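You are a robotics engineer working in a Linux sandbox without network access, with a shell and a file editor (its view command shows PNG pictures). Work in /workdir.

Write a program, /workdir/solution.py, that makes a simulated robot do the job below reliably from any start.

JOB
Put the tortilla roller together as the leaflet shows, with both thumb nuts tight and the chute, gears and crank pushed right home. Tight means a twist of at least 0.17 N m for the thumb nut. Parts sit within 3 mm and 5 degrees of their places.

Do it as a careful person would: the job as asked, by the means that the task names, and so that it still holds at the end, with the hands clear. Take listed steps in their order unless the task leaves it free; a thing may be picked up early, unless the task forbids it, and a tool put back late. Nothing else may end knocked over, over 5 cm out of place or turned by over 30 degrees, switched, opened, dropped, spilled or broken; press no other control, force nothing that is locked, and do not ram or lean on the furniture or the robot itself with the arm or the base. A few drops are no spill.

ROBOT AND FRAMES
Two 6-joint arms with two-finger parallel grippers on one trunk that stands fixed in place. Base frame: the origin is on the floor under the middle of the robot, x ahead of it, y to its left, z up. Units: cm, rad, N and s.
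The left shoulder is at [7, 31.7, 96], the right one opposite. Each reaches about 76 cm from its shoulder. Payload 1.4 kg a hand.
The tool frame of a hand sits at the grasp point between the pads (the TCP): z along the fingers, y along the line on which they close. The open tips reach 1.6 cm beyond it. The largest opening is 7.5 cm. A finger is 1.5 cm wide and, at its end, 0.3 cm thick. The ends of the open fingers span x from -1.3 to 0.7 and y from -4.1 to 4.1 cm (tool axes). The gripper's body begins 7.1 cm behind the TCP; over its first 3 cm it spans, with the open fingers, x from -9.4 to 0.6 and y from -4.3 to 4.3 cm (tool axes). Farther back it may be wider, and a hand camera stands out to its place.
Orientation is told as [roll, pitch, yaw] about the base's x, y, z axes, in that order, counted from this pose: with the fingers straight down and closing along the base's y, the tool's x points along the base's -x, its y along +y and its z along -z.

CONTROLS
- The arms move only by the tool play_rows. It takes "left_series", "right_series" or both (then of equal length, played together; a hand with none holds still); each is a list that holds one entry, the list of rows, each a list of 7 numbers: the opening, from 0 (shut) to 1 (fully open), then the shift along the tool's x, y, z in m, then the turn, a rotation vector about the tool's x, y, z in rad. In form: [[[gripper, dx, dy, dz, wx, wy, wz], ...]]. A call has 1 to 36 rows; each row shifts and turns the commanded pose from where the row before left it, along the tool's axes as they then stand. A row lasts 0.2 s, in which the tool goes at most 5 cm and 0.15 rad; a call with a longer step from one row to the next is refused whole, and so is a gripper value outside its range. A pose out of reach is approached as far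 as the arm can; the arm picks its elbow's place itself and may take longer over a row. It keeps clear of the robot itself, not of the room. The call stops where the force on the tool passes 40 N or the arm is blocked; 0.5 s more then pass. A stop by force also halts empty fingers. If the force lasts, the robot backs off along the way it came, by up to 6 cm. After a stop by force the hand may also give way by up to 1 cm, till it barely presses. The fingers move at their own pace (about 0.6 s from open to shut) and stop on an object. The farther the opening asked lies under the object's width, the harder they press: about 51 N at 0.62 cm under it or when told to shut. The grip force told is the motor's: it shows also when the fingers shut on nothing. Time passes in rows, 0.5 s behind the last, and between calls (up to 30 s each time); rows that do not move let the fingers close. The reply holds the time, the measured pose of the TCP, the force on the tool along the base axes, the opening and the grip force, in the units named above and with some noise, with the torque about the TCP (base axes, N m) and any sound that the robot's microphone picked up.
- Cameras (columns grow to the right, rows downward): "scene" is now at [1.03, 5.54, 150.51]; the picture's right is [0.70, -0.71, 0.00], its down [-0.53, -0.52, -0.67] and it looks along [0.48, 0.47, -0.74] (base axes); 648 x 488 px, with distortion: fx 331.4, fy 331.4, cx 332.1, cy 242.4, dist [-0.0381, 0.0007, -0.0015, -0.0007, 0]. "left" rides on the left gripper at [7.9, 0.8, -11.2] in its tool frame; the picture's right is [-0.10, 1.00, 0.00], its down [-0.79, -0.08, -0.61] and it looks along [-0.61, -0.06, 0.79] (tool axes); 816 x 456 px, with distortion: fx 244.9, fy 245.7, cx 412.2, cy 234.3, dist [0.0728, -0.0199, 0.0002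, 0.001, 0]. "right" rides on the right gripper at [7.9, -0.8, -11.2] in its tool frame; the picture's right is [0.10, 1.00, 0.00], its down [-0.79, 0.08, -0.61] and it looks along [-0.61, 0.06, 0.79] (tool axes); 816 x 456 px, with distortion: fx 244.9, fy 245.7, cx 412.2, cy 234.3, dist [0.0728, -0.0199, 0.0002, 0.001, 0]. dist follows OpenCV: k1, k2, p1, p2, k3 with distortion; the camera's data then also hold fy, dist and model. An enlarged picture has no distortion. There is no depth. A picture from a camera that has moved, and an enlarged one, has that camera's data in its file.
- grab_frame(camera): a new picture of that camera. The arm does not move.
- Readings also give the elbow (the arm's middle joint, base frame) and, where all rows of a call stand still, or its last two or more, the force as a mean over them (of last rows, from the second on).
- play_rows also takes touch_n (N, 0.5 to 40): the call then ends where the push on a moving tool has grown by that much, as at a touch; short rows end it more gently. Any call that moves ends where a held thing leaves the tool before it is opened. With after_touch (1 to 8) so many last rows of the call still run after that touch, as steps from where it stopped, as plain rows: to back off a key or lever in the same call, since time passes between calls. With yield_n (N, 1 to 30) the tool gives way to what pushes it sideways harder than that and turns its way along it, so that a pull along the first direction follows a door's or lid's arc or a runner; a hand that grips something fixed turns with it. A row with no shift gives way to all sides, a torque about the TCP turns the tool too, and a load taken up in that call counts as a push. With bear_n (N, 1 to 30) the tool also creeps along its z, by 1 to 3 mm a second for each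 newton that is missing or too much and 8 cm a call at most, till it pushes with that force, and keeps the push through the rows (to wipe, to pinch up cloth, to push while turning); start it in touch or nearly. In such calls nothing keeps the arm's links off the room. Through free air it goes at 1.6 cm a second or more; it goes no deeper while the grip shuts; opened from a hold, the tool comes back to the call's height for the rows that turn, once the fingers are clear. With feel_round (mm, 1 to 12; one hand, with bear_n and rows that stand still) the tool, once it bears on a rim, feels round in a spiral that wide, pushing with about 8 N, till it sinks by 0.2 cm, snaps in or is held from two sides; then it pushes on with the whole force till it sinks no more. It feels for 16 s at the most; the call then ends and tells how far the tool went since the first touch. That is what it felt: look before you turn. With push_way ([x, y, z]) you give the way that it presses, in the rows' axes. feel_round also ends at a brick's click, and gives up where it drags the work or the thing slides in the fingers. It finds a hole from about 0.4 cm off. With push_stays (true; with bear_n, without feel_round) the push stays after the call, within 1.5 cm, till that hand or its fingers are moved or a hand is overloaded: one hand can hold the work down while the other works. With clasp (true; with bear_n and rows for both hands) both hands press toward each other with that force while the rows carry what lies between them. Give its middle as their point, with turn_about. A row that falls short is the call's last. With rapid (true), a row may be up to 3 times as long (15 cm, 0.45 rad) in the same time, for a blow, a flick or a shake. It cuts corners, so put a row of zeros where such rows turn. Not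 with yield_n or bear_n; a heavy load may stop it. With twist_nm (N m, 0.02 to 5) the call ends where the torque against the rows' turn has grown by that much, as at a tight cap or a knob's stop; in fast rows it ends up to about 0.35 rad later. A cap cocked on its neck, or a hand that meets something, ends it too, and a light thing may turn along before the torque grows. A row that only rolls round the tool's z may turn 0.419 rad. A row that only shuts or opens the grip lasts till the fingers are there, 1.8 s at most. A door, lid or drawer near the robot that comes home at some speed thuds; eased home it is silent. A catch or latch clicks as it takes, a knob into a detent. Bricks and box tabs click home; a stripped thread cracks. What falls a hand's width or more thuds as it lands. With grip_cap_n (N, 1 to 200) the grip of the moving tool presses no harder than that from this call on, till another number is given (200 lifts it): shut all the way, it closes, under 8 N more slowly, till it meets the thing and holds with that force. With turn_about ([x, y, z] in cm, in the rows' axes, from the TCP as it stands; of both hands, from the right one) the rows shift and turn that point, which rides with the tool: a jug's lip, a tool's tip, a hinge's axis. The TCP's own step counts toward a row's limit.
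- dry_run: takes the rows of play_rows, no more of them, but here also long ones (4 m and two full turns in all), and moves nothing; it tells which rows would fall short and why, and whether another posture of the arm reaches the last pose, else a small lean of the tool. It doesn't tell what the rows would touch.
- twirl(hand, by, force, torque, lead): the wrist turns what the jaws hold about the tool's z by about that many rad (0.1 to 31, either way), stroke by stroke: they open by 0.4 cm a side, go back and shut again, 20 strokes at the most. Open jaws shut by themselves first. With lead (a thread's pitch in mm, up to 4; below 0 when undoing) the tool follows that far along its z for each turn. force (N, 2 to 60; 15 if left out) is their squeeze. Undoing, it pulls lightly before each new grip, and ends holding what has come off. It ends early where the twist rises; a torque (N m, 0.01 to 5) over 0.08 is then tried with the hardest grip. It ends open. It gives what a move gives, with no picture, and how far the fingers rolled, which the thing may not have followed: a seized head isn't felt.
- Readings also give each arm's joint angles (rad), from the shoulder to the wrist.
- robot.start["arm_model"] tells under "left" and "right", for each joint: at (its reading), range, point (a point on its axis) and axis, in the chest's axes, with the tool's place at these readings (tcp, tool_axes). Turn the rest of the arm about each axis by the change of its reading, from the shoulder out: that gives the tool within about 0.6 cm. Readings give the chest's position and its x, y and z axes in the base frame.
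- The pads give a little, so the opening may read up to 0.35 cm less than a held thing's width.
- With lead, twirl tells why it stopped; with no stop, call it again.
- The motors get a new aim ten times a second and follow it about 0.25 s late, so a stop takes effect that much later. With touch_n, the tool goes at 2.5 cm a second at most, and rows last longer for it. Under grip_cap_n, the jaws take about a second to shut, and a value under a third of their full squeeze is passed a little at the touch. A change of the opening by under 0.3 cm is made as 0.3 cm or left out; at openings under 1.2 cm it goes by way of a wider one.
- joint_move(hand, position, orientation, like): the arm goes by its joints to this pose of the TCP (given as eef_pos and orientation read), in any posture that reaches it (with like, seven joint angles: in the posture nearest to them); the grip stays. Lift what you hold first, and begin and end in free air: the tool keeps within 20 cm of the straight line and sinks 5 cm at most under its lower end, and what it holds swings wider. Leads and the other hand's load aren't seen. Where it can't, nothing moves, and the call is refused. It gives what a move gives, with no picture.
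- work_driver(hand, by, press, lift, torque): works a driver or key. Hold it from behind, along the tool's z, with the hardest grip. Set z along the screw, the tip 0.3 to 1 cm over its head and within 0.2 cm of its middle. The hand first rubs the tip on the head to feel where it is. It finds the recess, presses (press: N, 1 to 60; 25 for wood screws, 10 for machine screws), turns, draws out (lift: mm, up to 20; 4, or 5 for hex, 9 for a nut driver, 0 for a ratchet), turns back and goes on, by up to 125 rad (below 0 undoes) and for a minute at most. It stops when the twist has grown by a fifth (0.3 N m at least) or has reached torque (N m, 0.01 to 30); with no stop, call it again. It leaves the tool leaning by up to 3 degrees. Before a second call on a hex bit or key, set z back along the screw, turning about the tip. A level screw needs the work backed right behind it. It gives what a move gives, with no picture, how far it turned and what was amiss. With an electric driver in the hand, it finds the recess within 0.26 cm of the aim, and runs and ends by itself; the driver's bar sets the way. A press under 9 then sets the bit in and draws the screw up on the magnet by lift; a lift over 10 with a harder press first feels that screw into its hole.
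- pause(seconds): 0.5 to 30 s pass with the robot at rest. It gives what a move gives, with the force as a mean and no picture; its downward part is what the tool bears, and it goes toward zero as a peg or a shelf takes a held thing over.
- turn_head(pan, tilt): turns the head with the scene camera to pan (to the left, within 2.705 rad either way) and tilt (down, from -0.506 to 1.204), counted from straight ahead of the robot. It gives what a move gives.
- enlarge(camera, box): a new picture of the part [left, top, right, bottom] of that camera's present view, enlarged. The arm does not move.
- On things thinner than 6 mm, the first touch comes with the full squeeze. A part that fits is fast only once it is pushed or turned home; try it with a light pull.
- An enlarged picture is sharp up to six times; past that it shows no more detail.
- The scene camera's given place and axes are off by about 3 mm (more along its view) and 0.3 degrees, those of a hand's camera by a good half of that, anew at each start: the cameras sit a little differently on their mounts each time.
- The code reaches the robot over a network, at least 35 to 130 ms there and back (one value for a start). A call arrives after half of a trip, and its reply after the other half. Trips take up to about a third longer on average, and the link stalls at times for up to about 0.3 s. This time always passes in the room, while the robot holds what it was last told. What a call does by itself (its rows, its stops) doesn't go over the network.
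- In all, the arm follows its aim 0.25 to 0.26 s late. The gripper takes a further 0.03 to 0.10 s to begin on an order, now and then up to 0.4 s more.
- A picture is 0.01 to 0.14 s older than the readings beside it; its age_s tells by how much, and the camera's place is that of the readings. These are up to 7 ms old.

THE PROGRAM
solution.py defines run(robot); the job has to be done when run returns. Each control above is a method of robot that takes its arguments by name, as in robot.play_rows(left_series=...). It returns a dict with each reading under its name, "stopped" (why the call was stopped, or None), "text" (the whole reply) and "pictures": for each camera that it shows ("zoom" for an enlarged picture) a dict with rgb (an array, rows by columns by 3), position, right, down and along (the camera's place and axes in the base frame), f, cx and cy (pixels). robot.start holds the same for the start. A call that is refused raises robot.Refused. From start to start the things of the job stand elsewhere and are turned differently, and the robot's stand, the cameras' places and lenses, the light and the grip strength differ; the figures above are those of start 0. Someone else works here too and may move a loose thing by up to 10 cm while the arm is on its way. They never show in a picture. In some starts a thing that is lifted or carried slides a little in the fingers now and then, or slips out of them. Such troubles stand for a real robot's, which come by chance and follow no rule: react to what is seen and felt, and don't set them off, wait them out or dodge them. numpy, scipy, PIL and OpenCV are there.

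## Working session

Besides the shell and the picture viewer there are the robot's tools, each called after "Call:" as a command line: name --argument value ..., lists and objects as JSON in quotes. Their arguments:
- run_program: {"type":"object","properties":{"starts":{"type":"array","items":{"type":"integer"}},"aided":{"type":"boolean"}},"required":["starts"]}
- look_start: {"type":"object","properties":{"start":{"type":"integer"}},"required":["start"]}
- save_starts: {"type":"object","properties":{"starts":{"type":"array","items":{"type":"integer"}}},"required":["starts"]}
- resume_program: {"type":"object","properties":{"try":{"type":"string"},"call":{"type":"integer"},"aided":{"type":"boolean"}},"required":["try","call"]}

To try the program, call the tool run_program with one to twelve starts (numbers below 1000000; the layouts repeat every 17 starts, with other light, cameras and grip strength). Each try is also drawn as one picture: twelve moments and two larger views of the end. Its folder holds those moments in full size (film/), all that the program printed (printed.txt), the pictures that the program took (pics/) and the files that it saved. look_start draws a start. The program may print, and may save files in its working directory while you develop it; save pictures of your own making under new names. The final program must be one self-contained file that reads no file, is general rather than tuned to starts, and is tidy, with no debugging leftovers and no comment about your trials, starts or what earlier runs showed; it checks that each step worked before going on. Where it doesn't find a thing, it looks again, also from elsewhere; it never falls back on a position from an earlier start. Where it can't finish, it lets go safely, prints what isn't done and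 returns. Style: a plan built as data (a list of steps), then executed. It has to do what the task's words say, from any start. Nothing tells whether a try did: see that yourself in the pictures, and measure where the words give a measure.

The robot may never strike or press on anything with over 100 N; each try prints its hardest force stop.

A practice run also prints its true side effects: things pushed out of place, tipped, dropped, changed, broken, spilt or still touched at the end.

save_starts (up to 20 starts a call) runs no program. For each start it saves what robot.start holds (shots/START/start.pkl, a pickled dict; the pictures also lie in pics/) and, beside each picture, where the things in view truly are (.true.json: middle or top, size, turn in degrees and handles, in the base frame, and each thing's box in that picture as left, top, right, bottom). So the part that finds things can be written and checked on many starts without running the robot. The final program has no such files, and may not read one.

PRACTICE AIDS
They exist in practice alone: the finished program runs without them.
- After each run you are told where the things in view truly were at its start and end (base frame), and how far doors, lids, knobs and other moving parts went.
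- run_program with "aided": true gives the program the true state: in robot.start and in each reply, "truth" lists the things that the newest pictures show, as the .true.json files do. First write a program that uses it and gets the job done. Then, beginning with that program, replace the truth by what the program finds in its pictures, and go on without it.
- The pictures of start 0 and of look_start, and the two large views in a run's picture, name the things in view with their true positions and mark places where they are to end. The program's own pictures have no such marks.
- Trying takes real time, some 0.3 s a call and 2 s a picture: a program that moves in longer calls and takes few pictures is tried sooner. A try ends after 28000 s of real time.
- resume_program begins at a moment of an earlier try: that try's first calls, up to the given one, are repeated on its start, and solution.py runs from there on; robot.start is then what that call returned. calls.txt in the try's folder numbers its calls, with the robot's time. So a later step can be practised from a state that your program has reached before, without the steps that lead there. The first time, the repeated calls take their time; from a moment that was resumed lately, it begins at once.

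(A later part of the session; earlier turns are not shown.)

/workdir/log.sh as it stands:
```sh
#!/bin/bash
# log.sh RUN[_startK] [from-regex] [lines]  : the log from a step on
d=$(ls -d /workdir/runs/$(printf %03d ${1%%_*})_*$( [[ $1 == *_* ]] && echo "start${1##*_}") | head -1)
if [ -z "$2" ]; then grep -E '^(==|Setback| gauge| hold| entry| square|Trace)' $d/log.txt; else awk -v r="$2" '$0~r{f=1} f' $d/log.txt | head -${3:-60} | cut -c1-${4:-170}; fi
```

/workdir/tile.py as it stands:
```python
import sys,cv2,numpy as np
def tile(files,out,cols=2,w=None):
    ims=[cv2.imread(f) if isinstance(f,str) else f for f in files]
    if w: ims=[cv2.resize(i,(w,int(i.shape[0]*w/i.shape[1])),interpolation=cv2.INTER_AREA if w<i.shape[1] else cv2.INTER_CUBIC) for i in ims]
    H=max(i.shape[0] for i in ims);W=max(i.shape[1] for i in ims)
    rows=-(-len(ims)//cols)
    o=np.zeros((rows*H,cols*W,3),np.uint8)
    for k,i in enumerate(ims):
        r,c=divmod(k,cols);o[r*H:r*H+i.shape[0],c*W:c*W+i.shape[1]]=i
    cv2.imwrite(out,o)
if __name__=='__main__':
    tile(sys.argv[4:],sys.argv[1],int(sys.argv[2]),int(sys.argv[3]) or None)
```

```bash
cd /workdir; ./log.sh 49_22 'put a bearing bar on the right' 400 150 | grep -v 'fit#\|NOTE' | head -75; ./log.sh 49_22 'put a bearing bar on the right' 60 150 | head -40
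```

```text
== put a bearing bar on the right wall (call 263, t=497, real 897)
 hold bar left cost=2.2 w=1.8 p=[ 11.6 -13.3   2.6] z=[ 0.25  0.43 -0.87] y=[-0.86  0.51  0.  ]
 hold bar left cost=2.3 w=1.8 p=[ 11.6 -13.4   2.6] z=[ 0.25  0.43 -0.86] y=[-0.86  0.51  0.  ]
  grip 1.71
 entry final=True cost=0.0 p=[ 7.8 -0.7 12.6] z=[ 0.    0.5  -0.87] y=[-1.  0. -0.]
  at [ 7.7   0.   13.91] [ 0.2 -0.5  0.1] True
  at [ 7.83 -0.03 12.49] [-0.5  0.1  0. ] True
  at [ 7.81 -0.02 11.64] [-0.1 -0.2 -0.1] True
  led [ 7.87 -0.   10.54] [ 0.3 -0.2 -0.2] f=[-7.   4.5  2. ]
  at [ 7.83  0.04 10.63] [ 0.4 -0.2 -0.1] True
   call282 left {'touch_n': 9} p=[54.11, 0.62, 86.78] f=[3.6, -2.6, 2.8] tq=[0.03, 0.03, 0.04] o=1.71 g=57.2 stopped in row 4 (left hand): the force o
  led [ 7.85  0.02 10.7 ] [ 0.2  0.1 -2. ] f=[ 3.6 -2.6  2.8]
  at [ 7.82  0.02 10.64] [ 0.2  0.1 -2.1] True
   call284 left {'touch_n': 9} p=[54.05, 0.46, 86.75] f=[1.3, -0.6, 0.6] tq=[0.06, 0.02, 0.02] o=1.71 g=58.2 stopped in row 4 (left hand): the force o
  led [ 7.76  0.1  10.63] [ 0.4  0.4 -0.3] f=[ 1.3 -0.6  0.6]
  at [ 7.82  0.07 10.64] [ 0.4  0.4 -0.4] True
 entry final=True cost=0.0 p=[ 7.8 -0.7 12.6] z=[ 0.    0.5  -0.87] y=[-1.  0. -0.]
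  at [ 7.96 -0.05 13.82] [ 0.1 -0.3 -0.1] True
  at [ 7.72  0.1  12.63] [-0.   0.3  0.2] True
  at [ 7.71  0.2  12.39] [ 0.6 -0.5 -0.1] True
  at [ 7.81 -0.05 12.63] [ 0.  -0.1  0.2] True
  at [ 7.78 -0.07 11.78] [-0.1  0.1  0.2] True
   call299 left {'touch_n': 9} p=[54.02, 0.5, 86.75] f=[1.6, -1.9, 1.5] tq=[0.04, 0.04, 0.01] o=1.71 g=58.0 stopped in row 7 (left hand): the force on
  led [ 7.75  0.03 10.56] [ 0.4  0.1 -0.2] f=[ 1.6 -1.9  1.5]
  at [ 7.84  0.   10.64] [ 0.4  0.  -0.4] True
   call301 left {'touch_n': 9} p=[54.1, 0.61, 86.78] f=[-1.0, -0.8, 0.3] tq=[0.0, 0.02, 0.03] o=1.71 g=58.1 stopped in row 5 (left hand): the force on
  led [ 7.96 -0.03 10.68] [ 0.4 -0.2 -2.8] f=[-1.  -0.8  0.3]
  at [ 7.85  0.04 10.62] [ 0.4 -0.2 -2.7] True
   call303 left {'touch_n': 9} p=[54.06, 0.55, 86.77] f=[-2.3, 2.5, -1.4] tq=[-0.02, -0.04, 0.05] o=1.71 g=58.0 stopped in row 3 (left hand): the forc
  led [ 7.71  0.1  10.62] [ 0.1 -0.1 -2.2] f=[-2.3  2.5 -1.4]
  at [ 7.84  0.03 10.65] [-0.  -0.3 -2.5] True
 entry final=False cost=0.7 p=[  9.4 -13.4   2.4] z=[ 0.44  0.25 -0.87] y=[-0.5   0.87 -0.  ]
  let go [ 10.19 -12.95   0.03] [  0.4  -0.3 -59.9]
 hold bar left cost=2.2 w=1.8 p=[  9.4 -13.3   2.6] z=[ 0.43  0.25 -0.87] y=[-0.5   0.87  0.  ]
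 hold bar left cost=2.3 w=1.8 p=[  9.2 -13.4   2. ] z=[ 0.43  0.25 -0.87] y=[-0.5   0.87 -0.  ]
  grip 1.71
 entry final=True cost=0.0 p=[ 7.8 -0.7 12.5] z=[-0.    0.5  -0.87] y=[-1. -0. -0.]
  at [ 8.05 -0.08 13.87] [ 0.1 -0.5 -0.3] True
  at [ 7.69  0.05 13.46] [-0.4 -0.   0. ] True
  at [ 7.56  0.15 13.59] [-0.   0.3  0.3] True
  at [ 7.88 -0.07 12.82] [-0.2 -0.1 -0.3] True
  at [ 7.81 -0.02 11.77] [ 0.1 -0.2  0. ] True
  led [ 7.83  0.15 10.63] [ 0.3 -0.2  0.1] f=[ 4.4 -3.6  5.6]
  at [ 7.88  0.1  10.65] [ 0.2 -0.2  0. ] True
   call335 left {'touch_n': 9} p=[54.12, 0.59, 86.76] f=[-4.3, 1.5, -0.3] tq=[0.03, 0.0, 0.02] o=1.71 g=58.7 stopped in row 5 (left hand): the force o
  led [ 7.98 -0.01 10.63] [ 0.2  0.1 -3.1] f=[-4.3  1.5 -0.3]
  at [ 7.89  0.03 10.66] [ 0.2  0.  -3.1] True
   call337 left {'touch_n': 9} p=[54.11, 0.53, 86.78] f=[1.9, -1.0, 2.2] tq=[0.07, 0.03, 0.04] o=1.71 g=58.4 stopped in row 4 (left hand): the force o
  led [ 7.71  0.15 10.67] [ 0.3  0.5 -1. ] f=[ 1.9 -1.   2.2]
  at [ 7.87  0.07 10.65] [ 0.1  0.4 -1.3] True
 entry final=True cost=0.0 p=[ 7.8 -0.7 12.5] z=[-0.    0.5  -0.87] y=[-1. -0. -0.]
  at [ 7.8  -0.04 13.65] [-0.  -0.1  0.2] True
  at [ 7.84  0.07 12.9 ] [ 0.1  0.  -0.1] True
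  at [ 7.84  0.1  11.88] [ 0.1 -0.1  0.2] True
   call347 left {'touch_n': 9} p=[54.11, 0.57, 87.58] f=[-3.3, 2.2, -0.9] tq=[-0.01, 0.01, 0.04] o=1.71 g=57.6 stopped in row 4 (left hand): the force
  led [ 7.82  0.06 11.44] [-0.  -0.   0.2] f=[-3.3  2.2 -0.9]
  at [ 7.82  0.07 11.45] [-0.1 -0.1  0.1] True
   call349 left {'touch_n': 9} p=[54.12, 0.64, 86.8] f=[-3.8, 2.2, -0.4] tq=[-0.01, 0.01, 0.04] o=1.71 g=57.8 stopped in row 6 (left hand): the force 
  led [ 7.93 -0.02 10.67] [-0.3 -0.2 -3.2] f=[-3.8  2.2 -0.4]
  at [ 7.87  0.03 10.65] [-0.2 -0.2 -3.2] True
   call351 left {'touch_n': 9} p=[54.08, 0.52, 86.78] f=[1.8, -2.0, 2.6] tq=[0.05, 0.04, 0.05] o=1.71 g=58.0 stopped in row 6 (left hand): the force o
  led [ 7.74  0.13 10.65] [0.3 0.1 0.1] f=[ 1.8 -2.   2.6]
  at [ 7.83  0.08 10.65] [ 0.3 -0.  -0. ] True
 entry final=False cost=0.7 p=[  9.4 -13.4   2.3] z=[ 0.43  0.25 -0.87] y=[-0.5   0.86 -0.  ]
  let go [ 10.16 -12.89   0.03] [  0.4  -0.1 -60.1]
 hold bar left cost=2.2 w=1.8 p=[  9.4 -13.3   2.6] z=[ 0.43  0.25 -0.87] y=[-0.5   0.87  0.  ]
 hold bar left cost=2.3 w=1.8 p=[  9.1 -13.4   1.9] z=[ 0.42  0.24 -0.87] y=[-0.5   0.87  0.  ]
  grip 1.71
 entry final=True cost=0.0 p=[ 7.8 -0.7 12.6] z=[ 0.    0.5  -0.87] y=[-1. -0. -0.]
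  at [ 7.91  0.05 13.76] [-0.3 -0.2 -0.2] True
  at [ 7.78 -0.11 12.44] [-0.7 -0.1 -0.2] True
  at [ 7.79  0.11 12.11] [ 0.3 -0.2  0.3] True
   call377 left {'touch_n': 9} p=[54.15, 0.52, 87.95] f=[-3.2, 2.7, -0.8] tq=[-0.02, -0.03, -0.02] o=1.71 g=58.0 stopped in row 4 (left hand): the for
  led [ 7.77  0.11 11.59] [ 0.2 -0.1  0.3] f=[-3.2  2.7 -0.8]
  at [ 7.8   0.11 11.61] [ 0.2 -0.2  0.2] True
== put a bearing bar on the right wall (call 263, t=497, real 897)
 hold bar left cost=2.2 w=1.8 p=[ 11.6 -13.3   2.6] z=[ 0.25  0.43 -0.87] y=[-0.86  0.51  0.  ]
   fit#212 frame m=0.66 w=0.59 n=323 d=[-0.12  0.    0.2 ] [-0.3 -0.4  0.5] 0.2s
   fit#213 bar m=0.88 w=0.84 n=304 d=[-0.01 -0.04 -0.05] [-0.2 -0.2 -0.1] 0.2s
 hold bar left cost=2.3 w=1.8 p=[ 11.6 -13.4   2.6] z=[ 0.25  0.43 -0.86] y=[-0.86  0.51  0.  ]
   fit#214 bar m=0.78 w=0.61 n=325 d=[-0.06 -0.06  0.  ] [-0.1 -0.  -0.1] 0.1s
  grip 1.71
   fit#215 bar m=0.74 w=0.69 n=322 d=[ 0.05 -0.04  0.26] [ 0.1 -0.1  0.2] 0.1s
 entry final=True cost=0.0 p=[ 7.8 -0.7 12.6] z=[ 0.    0.5  -0.87] y=[-1.  0. -0.]
   fit#216 frame m=0.77 w=0.75 n=475 d=[-0.   -0.04  0.1 ] [ 0.1 -0.1  0.1] 0.2s
   fit#217 bar m=0.74 w=0.67 n=206 d=[ 0.  0. -0.] [-0.4  0.1  0.1] 0.1s
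  at [ 7.7   0.   13.91] [ 0.2 -0.5  0.1] True
   fit#218 frame m=0.80 w=0.79 n=429 d=[ 0.02 -0.    0.08] [ 0.2 -0.2  0.1] 0.1s
   fit#219 bar m=0.76 w=0.69 n=212 d=[-0.  0. -0.] [-0.   0.1 -0. ] 0.1s
  at [ 7.83 -0.03 12.49] [-0.5  0.1  0. ] True
   fit#220 frame m=0.81 w=0.79 n=438 d=[ 0.01  0.04 -0.01] [ 0.2 -0.   0.1] 0.1s
   fit#221 bar m=0.73 w=0.66 n=208 d=[-0.   -0.01 -0.  ] [-0.4  0.   0. ] 0.1s
  at [ 7.81 -0.02 11.64] [-0.1 -0.2 -0.1] True
  led [ 7.87 -0.   10.54] [ 0.3 -0.2 -0.2] f=[-7.   4.5  2. ]
   fit#222 frame m=0.74 w=0.71 n=394 d=[-0.03 -0.04 -0.09] [ 0.1 -0.  -0.1] 0.2s
   fit#223 bar m=0.79 w=0.75 n=171 d=[ 0.   -0.   -0.01] [-0.2  0.  -0. ] 0.1s
  at [ 7.83  0.04 10.63] [ 0.4 -0.2 -0.1] True
   call282 left {'touch_n': 9} p=[54.11, 0.62, 86.78] f=[3.6, -2.6, 2.8] tq=[0.03, 0.03, 0.04] o=1.71 g=57.2 stopped in row 4 (left hand): the force o
  led [ 7.85  0.02 10.7 ] [ 0.2  0.1 -2. ] f=[ 3.6 -2.6  2.8]
   fit#224 frame m=0.70 w=0.68 n=434 d=[-0.01 -0.03  0.06] [ 0.  -0.   0.2] 0.1s
   fit#225 bar m=0.78 w=0.74 n=172 d=[-0.01  0.   -0.01] [-0.1  0.1 -0.2] 0.1s
  at [ 7.82  0.02 10.64] [ 0.2  0.1 -2.1] True
   call284 left {'touch_n': 9} p=[54.05, 0.46, 86.75] f=[1.3, -0.6, 0.6] tq=[0.06, 0.02, 0.02] o=1.71 g=58.2 stopped in row 4 (left hand): the force o
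  led [ 7.76  0.1  10.63] [ 0.4  0.4 -0.3] f=[ 1.3 -0.6  0.6]
   fit#226 frame m=0.74 w=0.70 n=371 d=[ 0.02  0.06 -0.  ] [ 0.  -0.1  0.1] 0.1s
   fit#227 bar m=0.77 w=0.73 n=174 d=[-0.01 -0.   -0.01] [-0.3  0.1 -0.3] 0.1s
  at [ 7.82  0.07 10.64] [ 0.4  0.4 -0.4] True
 entry final=True cost=0.0 p=[ 7.8 -0.7 12.6] z=[ 0.    0.5  -0.87] y=[-1.  0. -0.]
   fit#228 frame m=0.79 w=0.76 n=416 d=[0.06 0.08 0.02] [ 0.  -0.   0.1] 0.1s
   fit#229 bar m=0.73 w=0.67 n=213 d=[-0.01  0.01  0.  ] [ 0.3  0.  -0.3] 0.1s
  at [ 7.96 -0.05 13.82] [ 0.1 -0.3 -0.1] True
   fit#230 frame m=0.80 w=0.79 n=427 d=[-0.02 -0.04  0.03] [ 0. -0. -0.] 0.1s
   fit#231 bar m=0.75 w=0.69 n=211 d=[-0.  0. -0.] [-0.1  0.1 -0.2] 0.1s
  at [ 7.72  0.1  12.63] [-0.   0.3  0.2] True
   fit#232 frame m=0.79 w=0.77 n=454 d=[-0.03 -0.   -0.07] [0.  0.1 0. ] 0.1s
```

```bash
cd /workdir; cat fits.sh; ./fits.sh 49_22 2 800 628 660 end.png
```

```text
#!/bin/bash
# fits.sh RUN[_K] cols width idx...
d=$(ls -d /workdir/runs/$(printf %03d $((10#${1%%_*})))_*$( [[ $1 == *_* ]] && echo "start${1##*_}") | head -1); c=$2; w=$3; shift 3; f=""
for i in "$@"; do if [[ $i =~ ^[0-9]+$ ]]; then f="$f $d/fits/$(printf %03d $i).jpg"; else f="$f $d/$i"; fi; done
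python /workdir/tile.py /workdir/pics/v.png $c $w $f
```

View /workdir/pics/v.png

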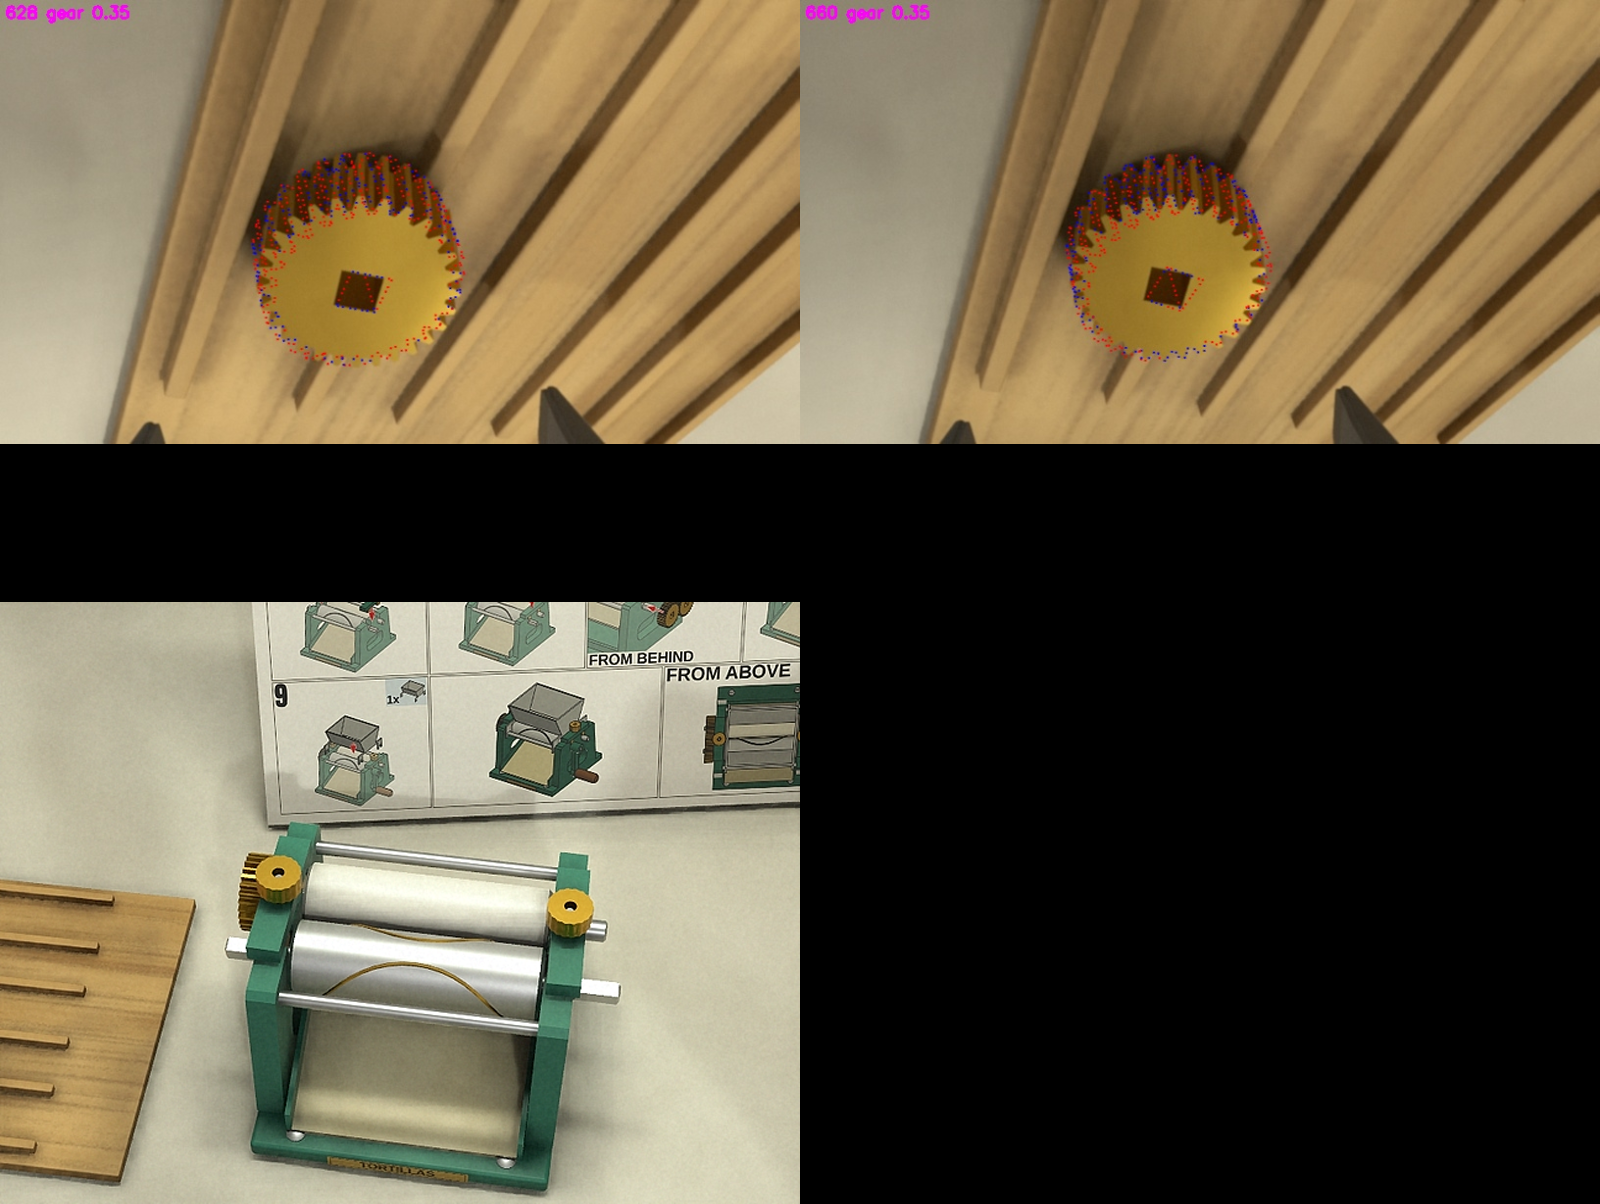

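```bash
cd /workdir; ./log.sh 49_22 'start a thumb nut on the left' 700 170 | grep -v 'fit#\|NOTE' | head -32;  ./log.sh 49_22 'start a thumb nut on the left' 30 170
```

```text
== start a thumb nut on the left stud (call 396, t=655, real 1116)
 hold nut left cost=1.2 w=2.3 p=[-12.9  -5.5   1.9] z=[ 0.5   0.4  -0.77] y=[-0.63  0.78 -0.  ]
 hold nut left cost=2.1 w=2.3 p=[-12.9  -5.5   1.9] z=[ 0.51  0.39 -0.77] y=[-0.61  0.79 -0.  ]
  grip 2.27
 entry final=True cost=0.0 p=[-7.9 -0.8 14.8] z=[ 0.12  0.63 -0.77] y=[-0.98  0.17 -0.01]
  at [-7.9  -0.13 14.64] [-0.5  0.1 79.9] True
  at [-7.9  -0.11 14.03] [ 0.3  0.5 80.8] True
  at [-7.77  0.34 13.67] [ 0.8 -1.  79.7] True
  at [-7.76 -0.26 13.88] [ 0.1  0.4 80.3] True
  at [-8.   -0.31 13.08] [-0.1  0.6 79.8] True
  at [-7.7   0.08 13.91] [-0.3  0.3 80.1] True
  at [-7.54  0.72 13.21] [ 0.5 -1.1 80. ] True
  at [-8.12 -0.27 13.84] [-0.3  0.4 80.2] True
  at [-7.78  0.54 13.7 ] [ 1.1 -0.9 79.9] True
  at [-7.68 -0.21 13.83] [-0.2  0.4 80. ] True
  at [-7.48  0.44 13.69] [ 1.  -1.7 80.1] True
  at [-7.86 -0.4  13.89] [-0.4  0.4 80.3] True
  at [-8.   -0.3  13.09] [ 0.8 -0.1 79.8] True
  at [-7.77 -0.26 13.71] [-0.7  0.3 80.4] True
  at [-7.55  0.64 13.7 ] [ 0.9 -1.4 79.7] True
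  at [-7.84 -0.1  13.79] [-0.3  0.5 80.2] True
  at [-7.66  0.6  13.7 ] [ 1.4 -1.8 80.2] True
  at [-7.96 -0.01 13.84] [-0.5  0.8 79.8] True
  at [-7.71  0.83 13.37] [ 1.2 -1.5 79.9] True
  at [-7.57 -0.05 13.71] [-0.3  0.5 80.3] True
  at [-7.5   0.48 13.71] [ 0.9 -2.  79.8] True
  at [-8.06 -0.21 13.79] [-0.2  0.4 80.1] True
  at [-8.02 -0.32 13.12] [ 0.3  0.5 80. ] True
  at [-7.79 -0.6  13.76] [-0.6  0.5 80.1] True
  at [-7.51  0.32 13.73] [ 0.6 -1.3 80. ] True
  at [-7.72  0.06 13.74] [-0.3  0.2 80. ] True
  at [-7.54  0.74 13.23] [ 0.5 -1.  79.9] True
== start a thumb nut on the left stud (call 396, t=655, real 1116)
 hold nut left cost=1.2 w=2.3 p=[-12.9  -5.5   1.9] z=[ 0.5   0.4  -0.77] y=[-0.63  0.78 -0.  ]
   fit#309 frame m=0.68 w=0.59 n=249 d=[-0.03 -0.09 -0.32] [0.1 0.4 0. ] 0.2s
   fit#310 nut m=0.86 w=0.84 n=339 d=[ 0.01 -0.03 -0.01] [ 0.1  0.3 -1.5] 0.2s
   fit#311 nut m=0.86 w=0.84 n=339 d=[ 0.01 -0.03 -0.01] [0.2 0.3 5. ] 0.1s
   fit#312 nut m=0.86 w=0.84 n=337 d=[ 0.01 -0.03 -0.01] [ 0.1  0.3 -8. ] 0.1s
 hold nut left cost=2.1 w=2.3 p=[-12.9  -5.5   1.9] z=[ 0.51  0.39 -0.77] y=[-0.61  0.79 -0.  ]
   fit#313 nut m=0.82 w=0.79 n=442 d=[-0.05 -0.17  0.01] [-0.  -0.1  0. ] 0.2s
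   fit#314 nut m=0.82 w=0.77 n=412 d=[-0.05 -0.16  0.01] [ 0.  -0.1  6.7] 0.1s
   fit#315 nut m=0.82 w=0.79 n=441 d=[-0.05 -0.17  0.01] [-0.  -0.1 -6.5] 0.1s
  grip 2.27
   fit#316 nut m=0.76 w=0.73 n=334 d=[ 0.01 -0.   -0.1 ] [ 0.3 -0.9  0. ] 0.2s
 entry final=True cost=0.0 p=[-7.9 -0.8 14.8] z=[ 0.12  0.63 -0.77] y=[-0.98  0.17 -0.01]
   fit#317 frame m=0.69 w=0.60 n=478 d=[ 0.12 -0.02 -0.13] [ 0.2 -0.2  0.3] 0.2s
   fit#318 nut m=0.83 w=0.77 n=138 d=[ 0.01 -0.01 -0.01] [-0.1  0.2 -0.1] 0.1s
  at [-7.9  -0.13 14.64] [-0.5  0.1 79.9] True
   fit#319 frame m=0.64 w=0.56 n=485 d=[ 0.19 -0.2  -0.16] [-0.7 -0.4 -0.5] 0.2s
   fit#320 nut m=0.82 w=0.78 n=131 d=[ 0.01 -0.01 -0.01] [-0.   0.2 -0. ] 0.1s
  at [-7.9  -0.11 14.03] [ 0.3  0.5 80.8] True
   fit#321 frame m=0.60 w=0.52 n=495 d=[ 0.03 -0.1  -0.14] [-0.3 -0.1 -0.4] 0.2s
   fit#322 nut m=0.83 w=0.77 n=131 d=[ 0.01 -0.01 -0.01] [-0.   0.2 -0. ] 0.1s
  at [-7.77  0.34 13.67] [ 0.8 -1.  79.7] True
   fit#323 frame m=0.65 w=0.58 n=495 d=[ 0.13 -0.01 -0.01] [-0.2 -0.3 -0.1] 0.1s
   fit#324 nut m=0.83 w=0.79 n=136 d=[ 0.01 -0.01 -0.01] [-0.1  0.3 -0. ] 0.1s
  at [-7.76 -0.26 13.88] [ 0.1  0.4 80.3] True
   fit#325 frame m=0.59 w=0.51 n=493 d=[ 0.13 -0.03 -0.09] [-0.2 -0.1 -0.1] 0.2s
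   fit#326 nut m=0.84 w=0.79 n=129 d=[ 0.   -0.   -0.02] [0.3 0.2 0.1] 0.1s
  at [-8.   -0.31 13.08] [-0.1  0.6 79.8] True
   fit#327 frame m=0.65 w=0.59 n=479 d=[ 0.11 -0.04 -0.  ] [-0.1 -0.4  0. ] 0.2s
   fit#328 nut m=0.82 w=0.79 n=131 d=[ 0.   -0.01 -0.01] [ 0.2 -0.1 -0.1] 0.1s
```

```bash
cd /workdir; grep -B12 -A1 '^Setback' runs/049_start17/log.txt | cut -c1-220
```

```text
   fit#11 frame m=0.77 w=0.71 n=871 d=[ 0.02  0.17 -0.  ] [-0.5  0.1  0.3] 0.2s
   fit#12 frame m=0.79 w=0.77 n=961 d=[ 0.19 -0.24  0.21] [-0.5 -0.5 -0.4] 0.2s
   fit#13 frame m=0.80 w=0.79 n=947 d=[-0.13 -0.05  0.12] [-0.1  0.2  0.5] 0.2s
== clear the way for the chute (call 49, t=105, real 259)
 hold chute left cost=11.0 w=0.3 p=[15.6 -6.   4. ] z=[-0.12  0.13 -0.99] y=[-0.73 -0.69 -0.  ]
== set the chute on the base (call 49, t=105, real 261)
 hold chute left cost=11.0 w=0.3 p=[15.6 -6.   4. ] z=[-0.12  0.13 -0.99] y=[-0.73 -0.69 -0.  ]
   fit#14 frame m=0.73 w=0.67 n=261 d=[-0.38  0.21 -0.23] [0.1 0.1 0.4] 0.1s
   fit#15 chute m=0.82 w=0.79 n=499 d=[ 0.1  -0.03  0.03] [ 0.1 -0.4 -0.1] 0.1s
 hold chute left cost=11.4 w=0.3 p=[15.6 -6.   4. ] z=[-0.11  0.13 -0.98] y=[-0.73 -0.68 -0.01]
   fit#16 chute m=0.82 w=0.74 n=503 d=[-0.05  0.07 -0.37] [ 0.  -1.6 -0.6] 0.1s
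   call56 left {'touch_n': 20} p=[50.35, 25.74, 78.88] f=[-2.1, -2.4, 2.5] tq=[0.27, 0.1, 0.0] o=1.5 g=0.1 stopped in row 6 (left hand): the force on the tool changed by as much 
Setback at "set the chute on the base": the hand met something on its way to the chute.
== set the chute on the base AFTER SETBACK (call 57, t=126, real 280)
--
 gauge right wall -0.00
== start a thumb nut on the left stud (call 275, t=479, real 858)
 hold nut left cost=1.2 w=2.3 p=[-13.8  -2.8   1.9] z=[ 0.54  0.18 -0.82] y=[-0.31  0.95 -0.  ]
   fit#191 frame m=0.66 w=0.54 n=183 d=[ 0.01 -0.08  0.11] [-0.7 -0.1  0.2] 0.2s
   fit#192 nut m=0.84 w=0.79 n=381 d=[ 0.1   0.02 -0.03] [0.5 0.3 5.8] 0.2s
   fit#193 nut m=0.84 w=0.79 n=384 d=[ 0.09  0.02 -0.03] [ 0.5  0.4 -4.8] 0.1s
   fit#194 nut m=0.84 w=0.79 n=381 d=[ 0.1   0.02 -0.04] [ 0.5  0.4 -0.8] 0.1s
 hold nut left cost=2.4 w=2.3 p=[-13.7  -2.8   1.9] z=[ 0.52  0.23 -0.82] y=[-0.41  0.91  0.  ]
   fit#195 nut m=0.82 w=0.80 n=446 d=[ 0.   -0.08 -0.  ] [-0.3 -0.1  1.3] 0.2s
   fit#196 nut m=0.82 w=0.80 n=448 d=[ 0.   -0.08 -0.  ] [-0.2 -0.2  7.9] 0.1s
   fit#197 nut m=0.82 w=0.80 n=448 d=[ 0.01 -0.08 -0.  ] [-0.3 -0.1 -5.2] 0.1s
   call281 left {'touch_n': 20} p=[31.74, 47.96, 76.31] f=[-2.3, 3.6, 1.6] tq=[-0.33, -0.29, -0.07] o=3.5 g=0.1 stopped in row 6 (left hand): the force on the tool changed by as much 
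Setback at "start a thumb nut on the left stud": the hand met something on its way to the nut.
== start a thumb nut on the left stud AFTER SETBACK (call 282, t=492, real 874)
--
   fit#203 frame m=0.76 w=0.74 n=426 d=[ 0.   -0.08  0.01] [-0.1 -0.5 -0.1] 0.1s
   fit#204 frame m=0.76 w=0.73 n=269 d=[-0.27  0.19 -0.14] [ 0.4  0.5 -0. ] 0.1s
 hold nut left cost=1.3 w=2.3 p=[-13.7  -2.6   2. ] z=[ 0.57 -0.01 -0.82] y=[-0.01 -1.    0.  ]
   fit#205 frame m=0.82 w=0.79 n=676 d=[-0.15 -0.24 -0.17] [-0.4  1.  -0. ] 0.2s
   fit#206 nut m=0.85 w=0.82 n=379 d=[-0.01  0.    0.04] [ 0.  -0.3  6.5] 0.2s
   fit#207 nut m=0.85 w=0.83 n=380 d=[-0.01  0.    0.04] [ 0.  -0.3 -6.8] 0.1s
   fit#208 nut m=0.85 w=0.82 n=379 d=[-0.01  0.    0.04] [ 0.  -0.3 -0.1] 0.1s
 hold nut left cost=2.7 w=2.3 p=[-13.7  -2.7   2.1] z=[ 0.57  0.06 -0.82] y=[ 0.1 -1.  -0. ]
   fit#209 nut m=0.86 w=0.84 n=355 d=[-0.05 -0.1   0.04] [-0.2 -0.6 -0.1] 0.1s
   fit#210 nut m=0.86 w=0.84 n=355 d=[-0.05 -0.1   0.04] [-0.3 -0.6  6.5] 0.0s
   fit#211 nut m=0.86 w=0.84 n=355 d=[-0.05 -0.1   0.04] [-0.1 -0.6 -6.7] 0.0s
   call321 left {'touch_n': 20} p=[31.85, 49.22, 76.23] f=[0.0, 0.7, 5.7] tq=[0.59, 0.58, 0.04] o=3.46 g=0.1 stopped in row 6 (left hand): the force on the tool changed by as much 
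Setback at "start a thumb nut on the left stud": the hand met something on its way to the nut.
== start a thumb nut on the left stud AFTER SETBACK (call 322, t=575, real 989)
```

```bash
cd /workdir; cat src/e_arm.py
```

```text
# ---------------------------------------------------------------- the arms

SIDES = {'left': 1, 'right': -1}
WIDEST, STRETCHED = 7.5, 0.8
UPPER_ARM, FOREARM, FOREARM_BEND, WRIST_LINK = 26.405, 25.22, 0.2397, 7.4
WRIST_TO_TCP = np.array([4.44, 0, 16.62])
JOINT_AXES = (2, 1, 1, 1, 0, 2)
JOINT_STEPS = ((2, 0, 0), (0, 0, UPPER_ARM), (-FOREARM * np.sin(FOREARM_BEND), 0, FOREARM * np.cos(FOREARM_BEND)),
               (0, 0, WRIST_LINK), (0, 0, 0), WRIST_TO_TCP)
LOWEST = np.array([-2.5, -1.536, FOREARM_BEND + 0.2, -1.536, -1.536, -2.059])
HIGHEST = np.array([2.5, 2.059, 3.054, 1.536, 1.536, 2.059])
JOINT_LEVERS = np.array([45, 45, 35, 22, 17, 12])
LINK_BALLS = ([(2, (0, 0, 0), 5.5), (3, (0, 0, 0), 5.2), (4, (0, 0, 0), 4.0), (4, (-5.5, 0, 0), 4.6)]
              + [(2, np.multiply(JOINT_STEPS[2], share), 4.8) for share in (0.25, 0.5, 0.75)])
LINK_RADII = np.array([ball[2] for ball in LINK_BALLS])


def links(side, angles):
    """The poses of the six links and of the tool, for a stack of joint angles."""
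    angles = np.asarray(angles, float)
    M, poses = shift(6, 30 * side, 96), []
    for k, axis in enumerate(JOINT_AXES):
        a, b = (axis + 1) % 3, (axis + 2) % 3
        joint = np.tile(np.eye(4), angles.shape[:-1] + (1, 1))
        joint[..., a, a] = joint[..., b, b] = np.cos(angles[..., k])
        joint[..., b, a], joint[..., a, b] = np.sin(angles[..., k]), -np.sin(angles[..., k])
        poses.append(M @ joint)
        M = poses[-1] @ shift(*JOINT_STEPS[k])
    return poses + [M]


def angles_for(side, poses):
    """The joint angles for a stack of tool poses; out of reach, the elbow comes out straight."""
    R = poses[..., :3, :3]
    wrist = poses[..., :3, 3] - R @ WRIST_TO_TCP - [6, 30 * side, 96]
    swing = np.arctan2(wrist[..., 1], wrist[..., 0])
    cos, sin = np.cos(swing)[..., None], np.sin(swing)[..., None]
    outward, across = cos * R[..., 0, :] + sin * R[..., 1, :], cos * R[..., 1, :] - sin * R[..., 0, :]
    pitch = np.arctan2(outward[..., 2], R[..., 2, 2]) % (2 * np.pi)
    reach = np.hypot(wrist[..., 0], wrist[..., 1]) - 2 - WRIST_LINK * np.sin(pitch)
    height = wrist[..., 2] - WRIST_LINK * np.cos(pitch)
    fold = np.arccos(np.clip((reach ** 2 + height ** 2 - UPPER_ARM ** 2 - FOREARM ** 2) / (2 * UPPER_ARM * FOREARM), -1, 1))
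    shoulder = np.arctan2(reach, height) - np.arctan2(FOREARM * np.sin(fold), UPPER_ARM + FOREARM * np.cos(fold))
    return np.stack([swing, shoulder, fold + FOREARM_BEND, pitch - shoulder - fold - FOREARM_BEND,
                     np.arcsin(np.clip(-across[..., 2], -1, 1)), np.arctan2(across[..., 0], across[..., 1])], -1)


def eased(count):
    """Shares of a way, from its first step to its end, that start and stop gently."""
    pace = np.minimum(np.minimum(np.arange(1, count + 1), np.arange(count, 0, -1)), 3)
    return np.cumsum(pace) / pace.sum()


def zoom_box(view, points, least):
    pixels = view.project(points)
    low, high = np.clip(pixels.min(0), 0, view.size), np.clip(pixels.max(0), 0, view.size)
    half = view.size / 2 * np.clip(((high - low) / view.size).max(), least, 1)
    middle = np.clip((low + high) / 2, half, view.size - half)
    return [int(round(v)) for v in (*(middle - half), *(middle + half))]


class Link:
    """The robot's controls, and its newest readings."""

    def __init__(self, robot):
        self.robot, self.readings = robot, dict(robot.start)

    def call(self, control, **arguments):
        reply = getattr(self.robot, control)(**arguments)
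        self.readings.update(reply)
        return reply


class Arm:
    """One arm, steered by where its hand truly is. The errors of its readings are learnt from its camera's views
    of the frame: those of its stand, of its joints' zeros, their sag, and their play, which moving renews."""

    STAND, ZEROS, SAG, PLAY, WOBBLE = slice(0, 6), slice(6, 12), slice(12, 14), slice(14, 20), slice(20, 26)
    SIZES = np.array([0.3, 0.3, 0.2, 0.003, 0.003, 0.005, 0.015, 0.035, 0.035, 0.035, 0.035, 0.05, 0.008, 0.008]
                     + [0.0015, 0.003, 0.003, 0.004, 0.006, 0.008] + [0.03] * 3 + [0.001] * 3)
    BACKLASH = 0.0021
    TRAIL = np.array([0.0008, 0.0015, 0.0015, 0.003, 0.003, 0.0026])

    def __init__(self, link, name):
        self.link, self.name, self.side = link, name, SIDES[name]
        self.errors, self.spread = np.zeros(len(self.SIZES)), np.diag(self.SIZES ** 2)
        self.lens = View(link.robot.start['pictures'][name])
        self.mount = inverse(self.reading) @ self.lens.pose
        self.eye = self.mount[:3, 3]
        self.asked, self.lag, self.ways = self.opening, 0.0, np.zeros(6)
        self.home = self.angles

    def told(self, what):
        return self.link.readings[f'{self.name}_{what}']

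    @property
    def reading(self):
        return rigid(Rotation.from_euler('xyz', self.told('orientation')).as_matrix() * [-1, 1, -1], self.told('eef_pos'))

    @property
    def opening(self):
        return self.told('opening')

    @property
    def force(self):
        return np.array(self.told('wrist_force'), float)

    @property
    def pose(self):
        return self.true_pose(self.reading, self.errors)

    @property
    def angles(self):
        return angles_for(self.side, self.pose)

    def true_pose(self, reading, errors):
        angles = angles_for(self.side, reading)
        upper, lower = np.sin(angles[1]), np.sin(angles[1] + angles[2] - FOREARM_BEND)
        angles = angles + errors[self.ZEROS] + errors[self.PLAY]
        angles[:3] += [self.lag, *errors[self.SAG] * [upper + lower - 1.5, lower - 1]]
        return nudge(errors[self.STAND], (50, 0, TABLE)) @ links(self.side, angles)[-1] @ nudge(errors[self.WOBBLE])

    def reading_for(self, pose):
        reading = pose
        for _ in range(4):
            reading = reading @ inverse(self.true_pose(reading, self.errors)) @ pose
        return reading

    def slack(self, angles):
        """How far the joints stay from their limits."""
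        read = angles - self.errors[self.ZEROS]
        return np.minimum(read - LOWEST, HIGHEST - read).min(-1)

    def balls(self, angles, opening):
        """Centres and radii of the balls that fill the hand and the forearm, for a stack of joint angles."""
        poses = links(self.side, angles)
        hand = HAND[:, :3] + np.multiply.outer(np.multiply.outer(opening, HAND[:, 4] / 2), Y)
        hand = hand @ np.swapaxes(poses[-1][..., :3, :3], -1, -2) + poses[-1][..., None, :3, 3]
        rest = np.stack([poses[k][..., :3, :] @ np.append(point, 1) for k, point, _ in LINK_BALLS], -2)
        return np.concatenate([hand, rest], -2), np.concatenate([HAND[:, 3], LINK_RADII])

    def silhouette(self, angles, opening):
        """The same balls with those of the upper arm, for one set of joint angles."""
        centres, radii = self.balls(angles, opening)
        upper_arm = np.linspace(*(M[:3, 3] for M in links(self.side, angles)[1:3]), 6)
        return np.vstack([centres, upper_arm]), np.append(radii, np.full(6, 5.0))

    def solids(self):
        centres, radii = self.balls(self.angles, self.opening)
        hand = [box((-9.5, -6.5, -15), (0.7, 6.5, FINGER_END), self.pose), box((0, -2.5, -14.5), (10.5, 2.5, -10), self.pose)]
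        return hand + [rod(r, -r, r, at=shift(*c)) for c, r in zip(centres[len(HAND):], radii[len(HAND):])]

    # ---- seeing

    def look(self, points, least=0.17):
        """A picture of these points, taken anew if the arm had not come to rest."""
        for _ in range(2):
            self.lens.pose, eye = self.pose @ self.mount, moved(self.reading, self.eye)
            picture = self.link.call('enlarge', camera=self.name, box=zoom_box(self.lens, points, least))['pictures']['zoom']
            if norm(picture['position'] - eye) < 0.22:
                break
            self.grip(self.asked)
        return View(picture, self.lens.pose, [(hand_shape(self.opening), self.pose)])

    def check_mount(self):
        """Finds how the camera sits, from the fingers that it sees."""
        fingers = hand_shape(self.opening, with_body=False)
        view = self.look(moved(self.pose, corners((-3, -5.5, -5), (1, 5.5, 3))))
        view.pose, view.blocked_by = self.mount, []
        fit = Fit(fingers, np.eye(4), [view], leeway(np.eye(4), 0.18, 0.003))
        if fit.match > 0.4:
            self.mount = inverse(fit.pose) @ self.mount

    def camera_rates(self, errors, pivot):
        """How the camera's pose changes, as a twist about the pivot, with each error."""
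        reading = self.reading
        back = inverse(self.true_pose(reading, errors))
        changes = [self.true_pose(reading, errors + step) @ back for step in np.diag(self.SIZES) * 0.01]
        return np.array([np.concatenate([moved(M, pivot) - pivot, turn_of(M)]) for M in changes]).T / (self.SIZES * 0.01)

    def doubt(self, pivot):
        rates = self.camera_rates(self.errors, pivot)
        return np.linalg.cholesky(rates @ self.spread @ rates.T)

    def learn(self, pose, spread, pivot):
        """Takes in a measured pose of the tool, whose own errors are twists about the pivot."""
        errors = self.errors
        for _ in range(3):
            rates = self.camera_rates(errors, pivot)
            M = pose @ inverse(self.true_pose(self.reading, errors))
            miss = np.concatenate([moved(M, pivot) - pivot, turn_of(M)]) + rates @ (errors - self.errors)
            gain = self.spread @ rates.T @ np.linalg.inv(rates @ self.spread @ rates.T + spread)
            errors = self.errors + gain @ miss
        self.errors, self.spread = errors, self.spread - gain @ rates @ self.spread
        self.spread = (self.spread + self.spread.T) / 2

    def forget(self, travel):
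        keep = np.ones(len(self.SIZES))
        keep[self.PLAY] = np.exp(-travel / 0.3 - travel.max() / 1.5)
        keep[self.WOBBLE] = 0.7 * np.exp(-travel.max() / 0.1)
        self.errors = self.errors * keep
        self.spread = self.spread * np.outer(keep, keep) + np.diag((1 - keep ** 2) * self.SIZES ** 2)

    # ---- moving

    def play(self, poses, openings=None, **options):
        """Plays a row for each of these true poses, or more where the arm is stretched, leading each joint by as much
        as it trails. Returns why it stopped early, if it did."""
        openings = [self.asked] * len(poses) if openings is None else openings
        angles = angles_for(self.side, np.array([self.pose, *poses]))
        self.forget(np.abs(np.diff(angles, axis=0)).sum(0))
        targets, rows, first_ways = [self.reading], [], self.ways
        for pose, step in zip(poses, np.diff(angles, axis=0)):
            self.ways = np.sign(step) + (self.ways - np.sign(step)) * np.exp(-np.abs(step) / 0.005)
            if abs(step[0]) > 0.0008:
                self.lag = -self.BACKLASH * np.sign(step[0])
            aim = angles_for(self.side, self.reading_for(pose))
            targets.append(links(self.side, aim + self.TRAIL * (self.ways - first_ways))[-1])
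        for start, end, opening, elbows in zip(targets, targets[1:], openings, zip(angles[:, 2], angles[1:, 2])):
            step = inverse(start) @ end
            count = int(max(norm(step[:3, 3]) / 4.9, norm(turn_of(step)) / 0.147) / (3 if options.get('rapid') else 1)) + 1
            count = max(count, int(np.ptp(np.minimum(elbows, STRETCHED)) / 0.06) + 1)
            for k in range(count):
                part = inverse(between(start, end, k / count)) @ between(start, end, (k + 1) / count)
                rows.append([float(np.clip(opening / WIDEST, 0, 1)), *map(float, part[:3, 3] / 100), *map(float, turn_of(part))])
        for first in range(0, len(rows), 36):
            self.asked = rows[first:first + 36][-1][0] * WIDEST
            stopped = self.link.call('play_rows', **{self.name + '_series': [rows[first:first + 36]]}, **options)['stopped']
            if stopped:
                return stopped
        overshoot = angles_for(self.side, self.reading)[0] - aim[0]
        if overshoot * self.lag > 0:
            self.lag = np.clip(self.lag - overshoot / 2, -self.BACKLASH, self.BACKLASH)
        return None

    def line(self, start, end, pace):
        twist = gap(start, end)
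        count = int(np.ceil(max(norm(twist[:3]) / pace, norm(twist[3:]) / min(pace / 15, 0.12), 0.1)))
        return [between(start, end, share) for share in eased(count + 2 * (count > 2))]

    def glide(self, target, pace=1.0, **options):
        """Goes straight to the target, by `pace` cm a row."""
        return self.play(self.line(self.pose, target, pace), **options)

    def home_in(self, target, within=0.15, tries=2, **options):
        """Goes to the target and makes up for what the joints' friction holds back. Returns why it was stopped, if it was."""
        for _ in range(tries):
            miss = gap(self.pose, target)
            if norm(miss[:3]) < within and norm(miss[3:]) < within / 6:
                break
            if stopped := self.glide(target, **options):
                return stopped
        return None

    def follow(self, corners_, pace=3.5):
        """Goes through these joint angles."""
        fine = np.concatenate([np.linspace(a, b, 40) for a, b in zip(corners_, corners_[1:])])
        tools = links(self.side, fine)[-1]
        shifts = np.linalg.norm(np.diff(tools[:, :3, 3], axis=0), axis=1) / pace
        turns = np.linalg.norm(np.diff(tools[:, :3, :3], axis=0), axis=(1, 2)) / np.sqrt(2) / 0.13
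        marks = np.append(0, np.cumsum(np.maximum(shifts, turns) + 1e-9))
        steps = eased(int(marks[-1]) + 3) * marks[-1]
        return self.play(links(self.side, np.stack([np.interp(steps, marks, column) for column in fine.T], 1))[-1])

    def bear(self, way, force, rows=6, **options):
        """Creeps along the way till the tool pushes with this force."""
        step = np.diff(angles_for(self.side, np.array([self.pose, shift(*way) @ self.pose])), axis=0)[0]
        self.forget(np.abs(step))
        self.ways, self.lag = np.tanh(step / 0.005), -self.BACKLASH * np.tanh(step[0] / 0.005)
        return self.link.call('play_rows', **{self.name + '_series': [[[self.asked / WIDEST] + [0.0] * 6] * rows]}, bear_n=force,
                              push_way=[float(v) for v in way @ self.pose[:3, :3]], **options)['stopped']

    def grip(self, opening, **options):
        self.asked = float(np.clip(opening, 0, WIDEST))
        rows = [[self.asked / WIDEST] + [0.0] * 6] * 2
        self.link.call('play_rows', **{self.name + '_series': [rows]}, **options)


class Head:
    """The scene camera, turned toward the work."""

    def __init__(self, link):
        self.link, self.correction = link, np.eye(4)
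        self.lens = View(link.robot.start['pictures']['scene'])

    def face(self, point):
        way = point - self.lens.pose[:3, 3]
        self.link.call('turn_head', pan=float(np.arctan2(way[1], way[0])), tilt=float(min(np.arctan2(-way[2], norm(way[:2])), 1.2)))
        self.lens, self.correction = View(self.link.call('grab_frame', camera='scene')['pictures']['scene']), np.eye(4)

    def correct(self, motion):
        self.correction, self.lens.pose = motion @ self.correction, motion @ self.lens.pose

    def look(self, points, least=0.17):
        picture = self.link.call('enlarge', camera='scene', box=zoom_box(self.lens, points, least))['pictures']['zoom']
        return View(picture, self.correction @ camera_pose(picture))
```

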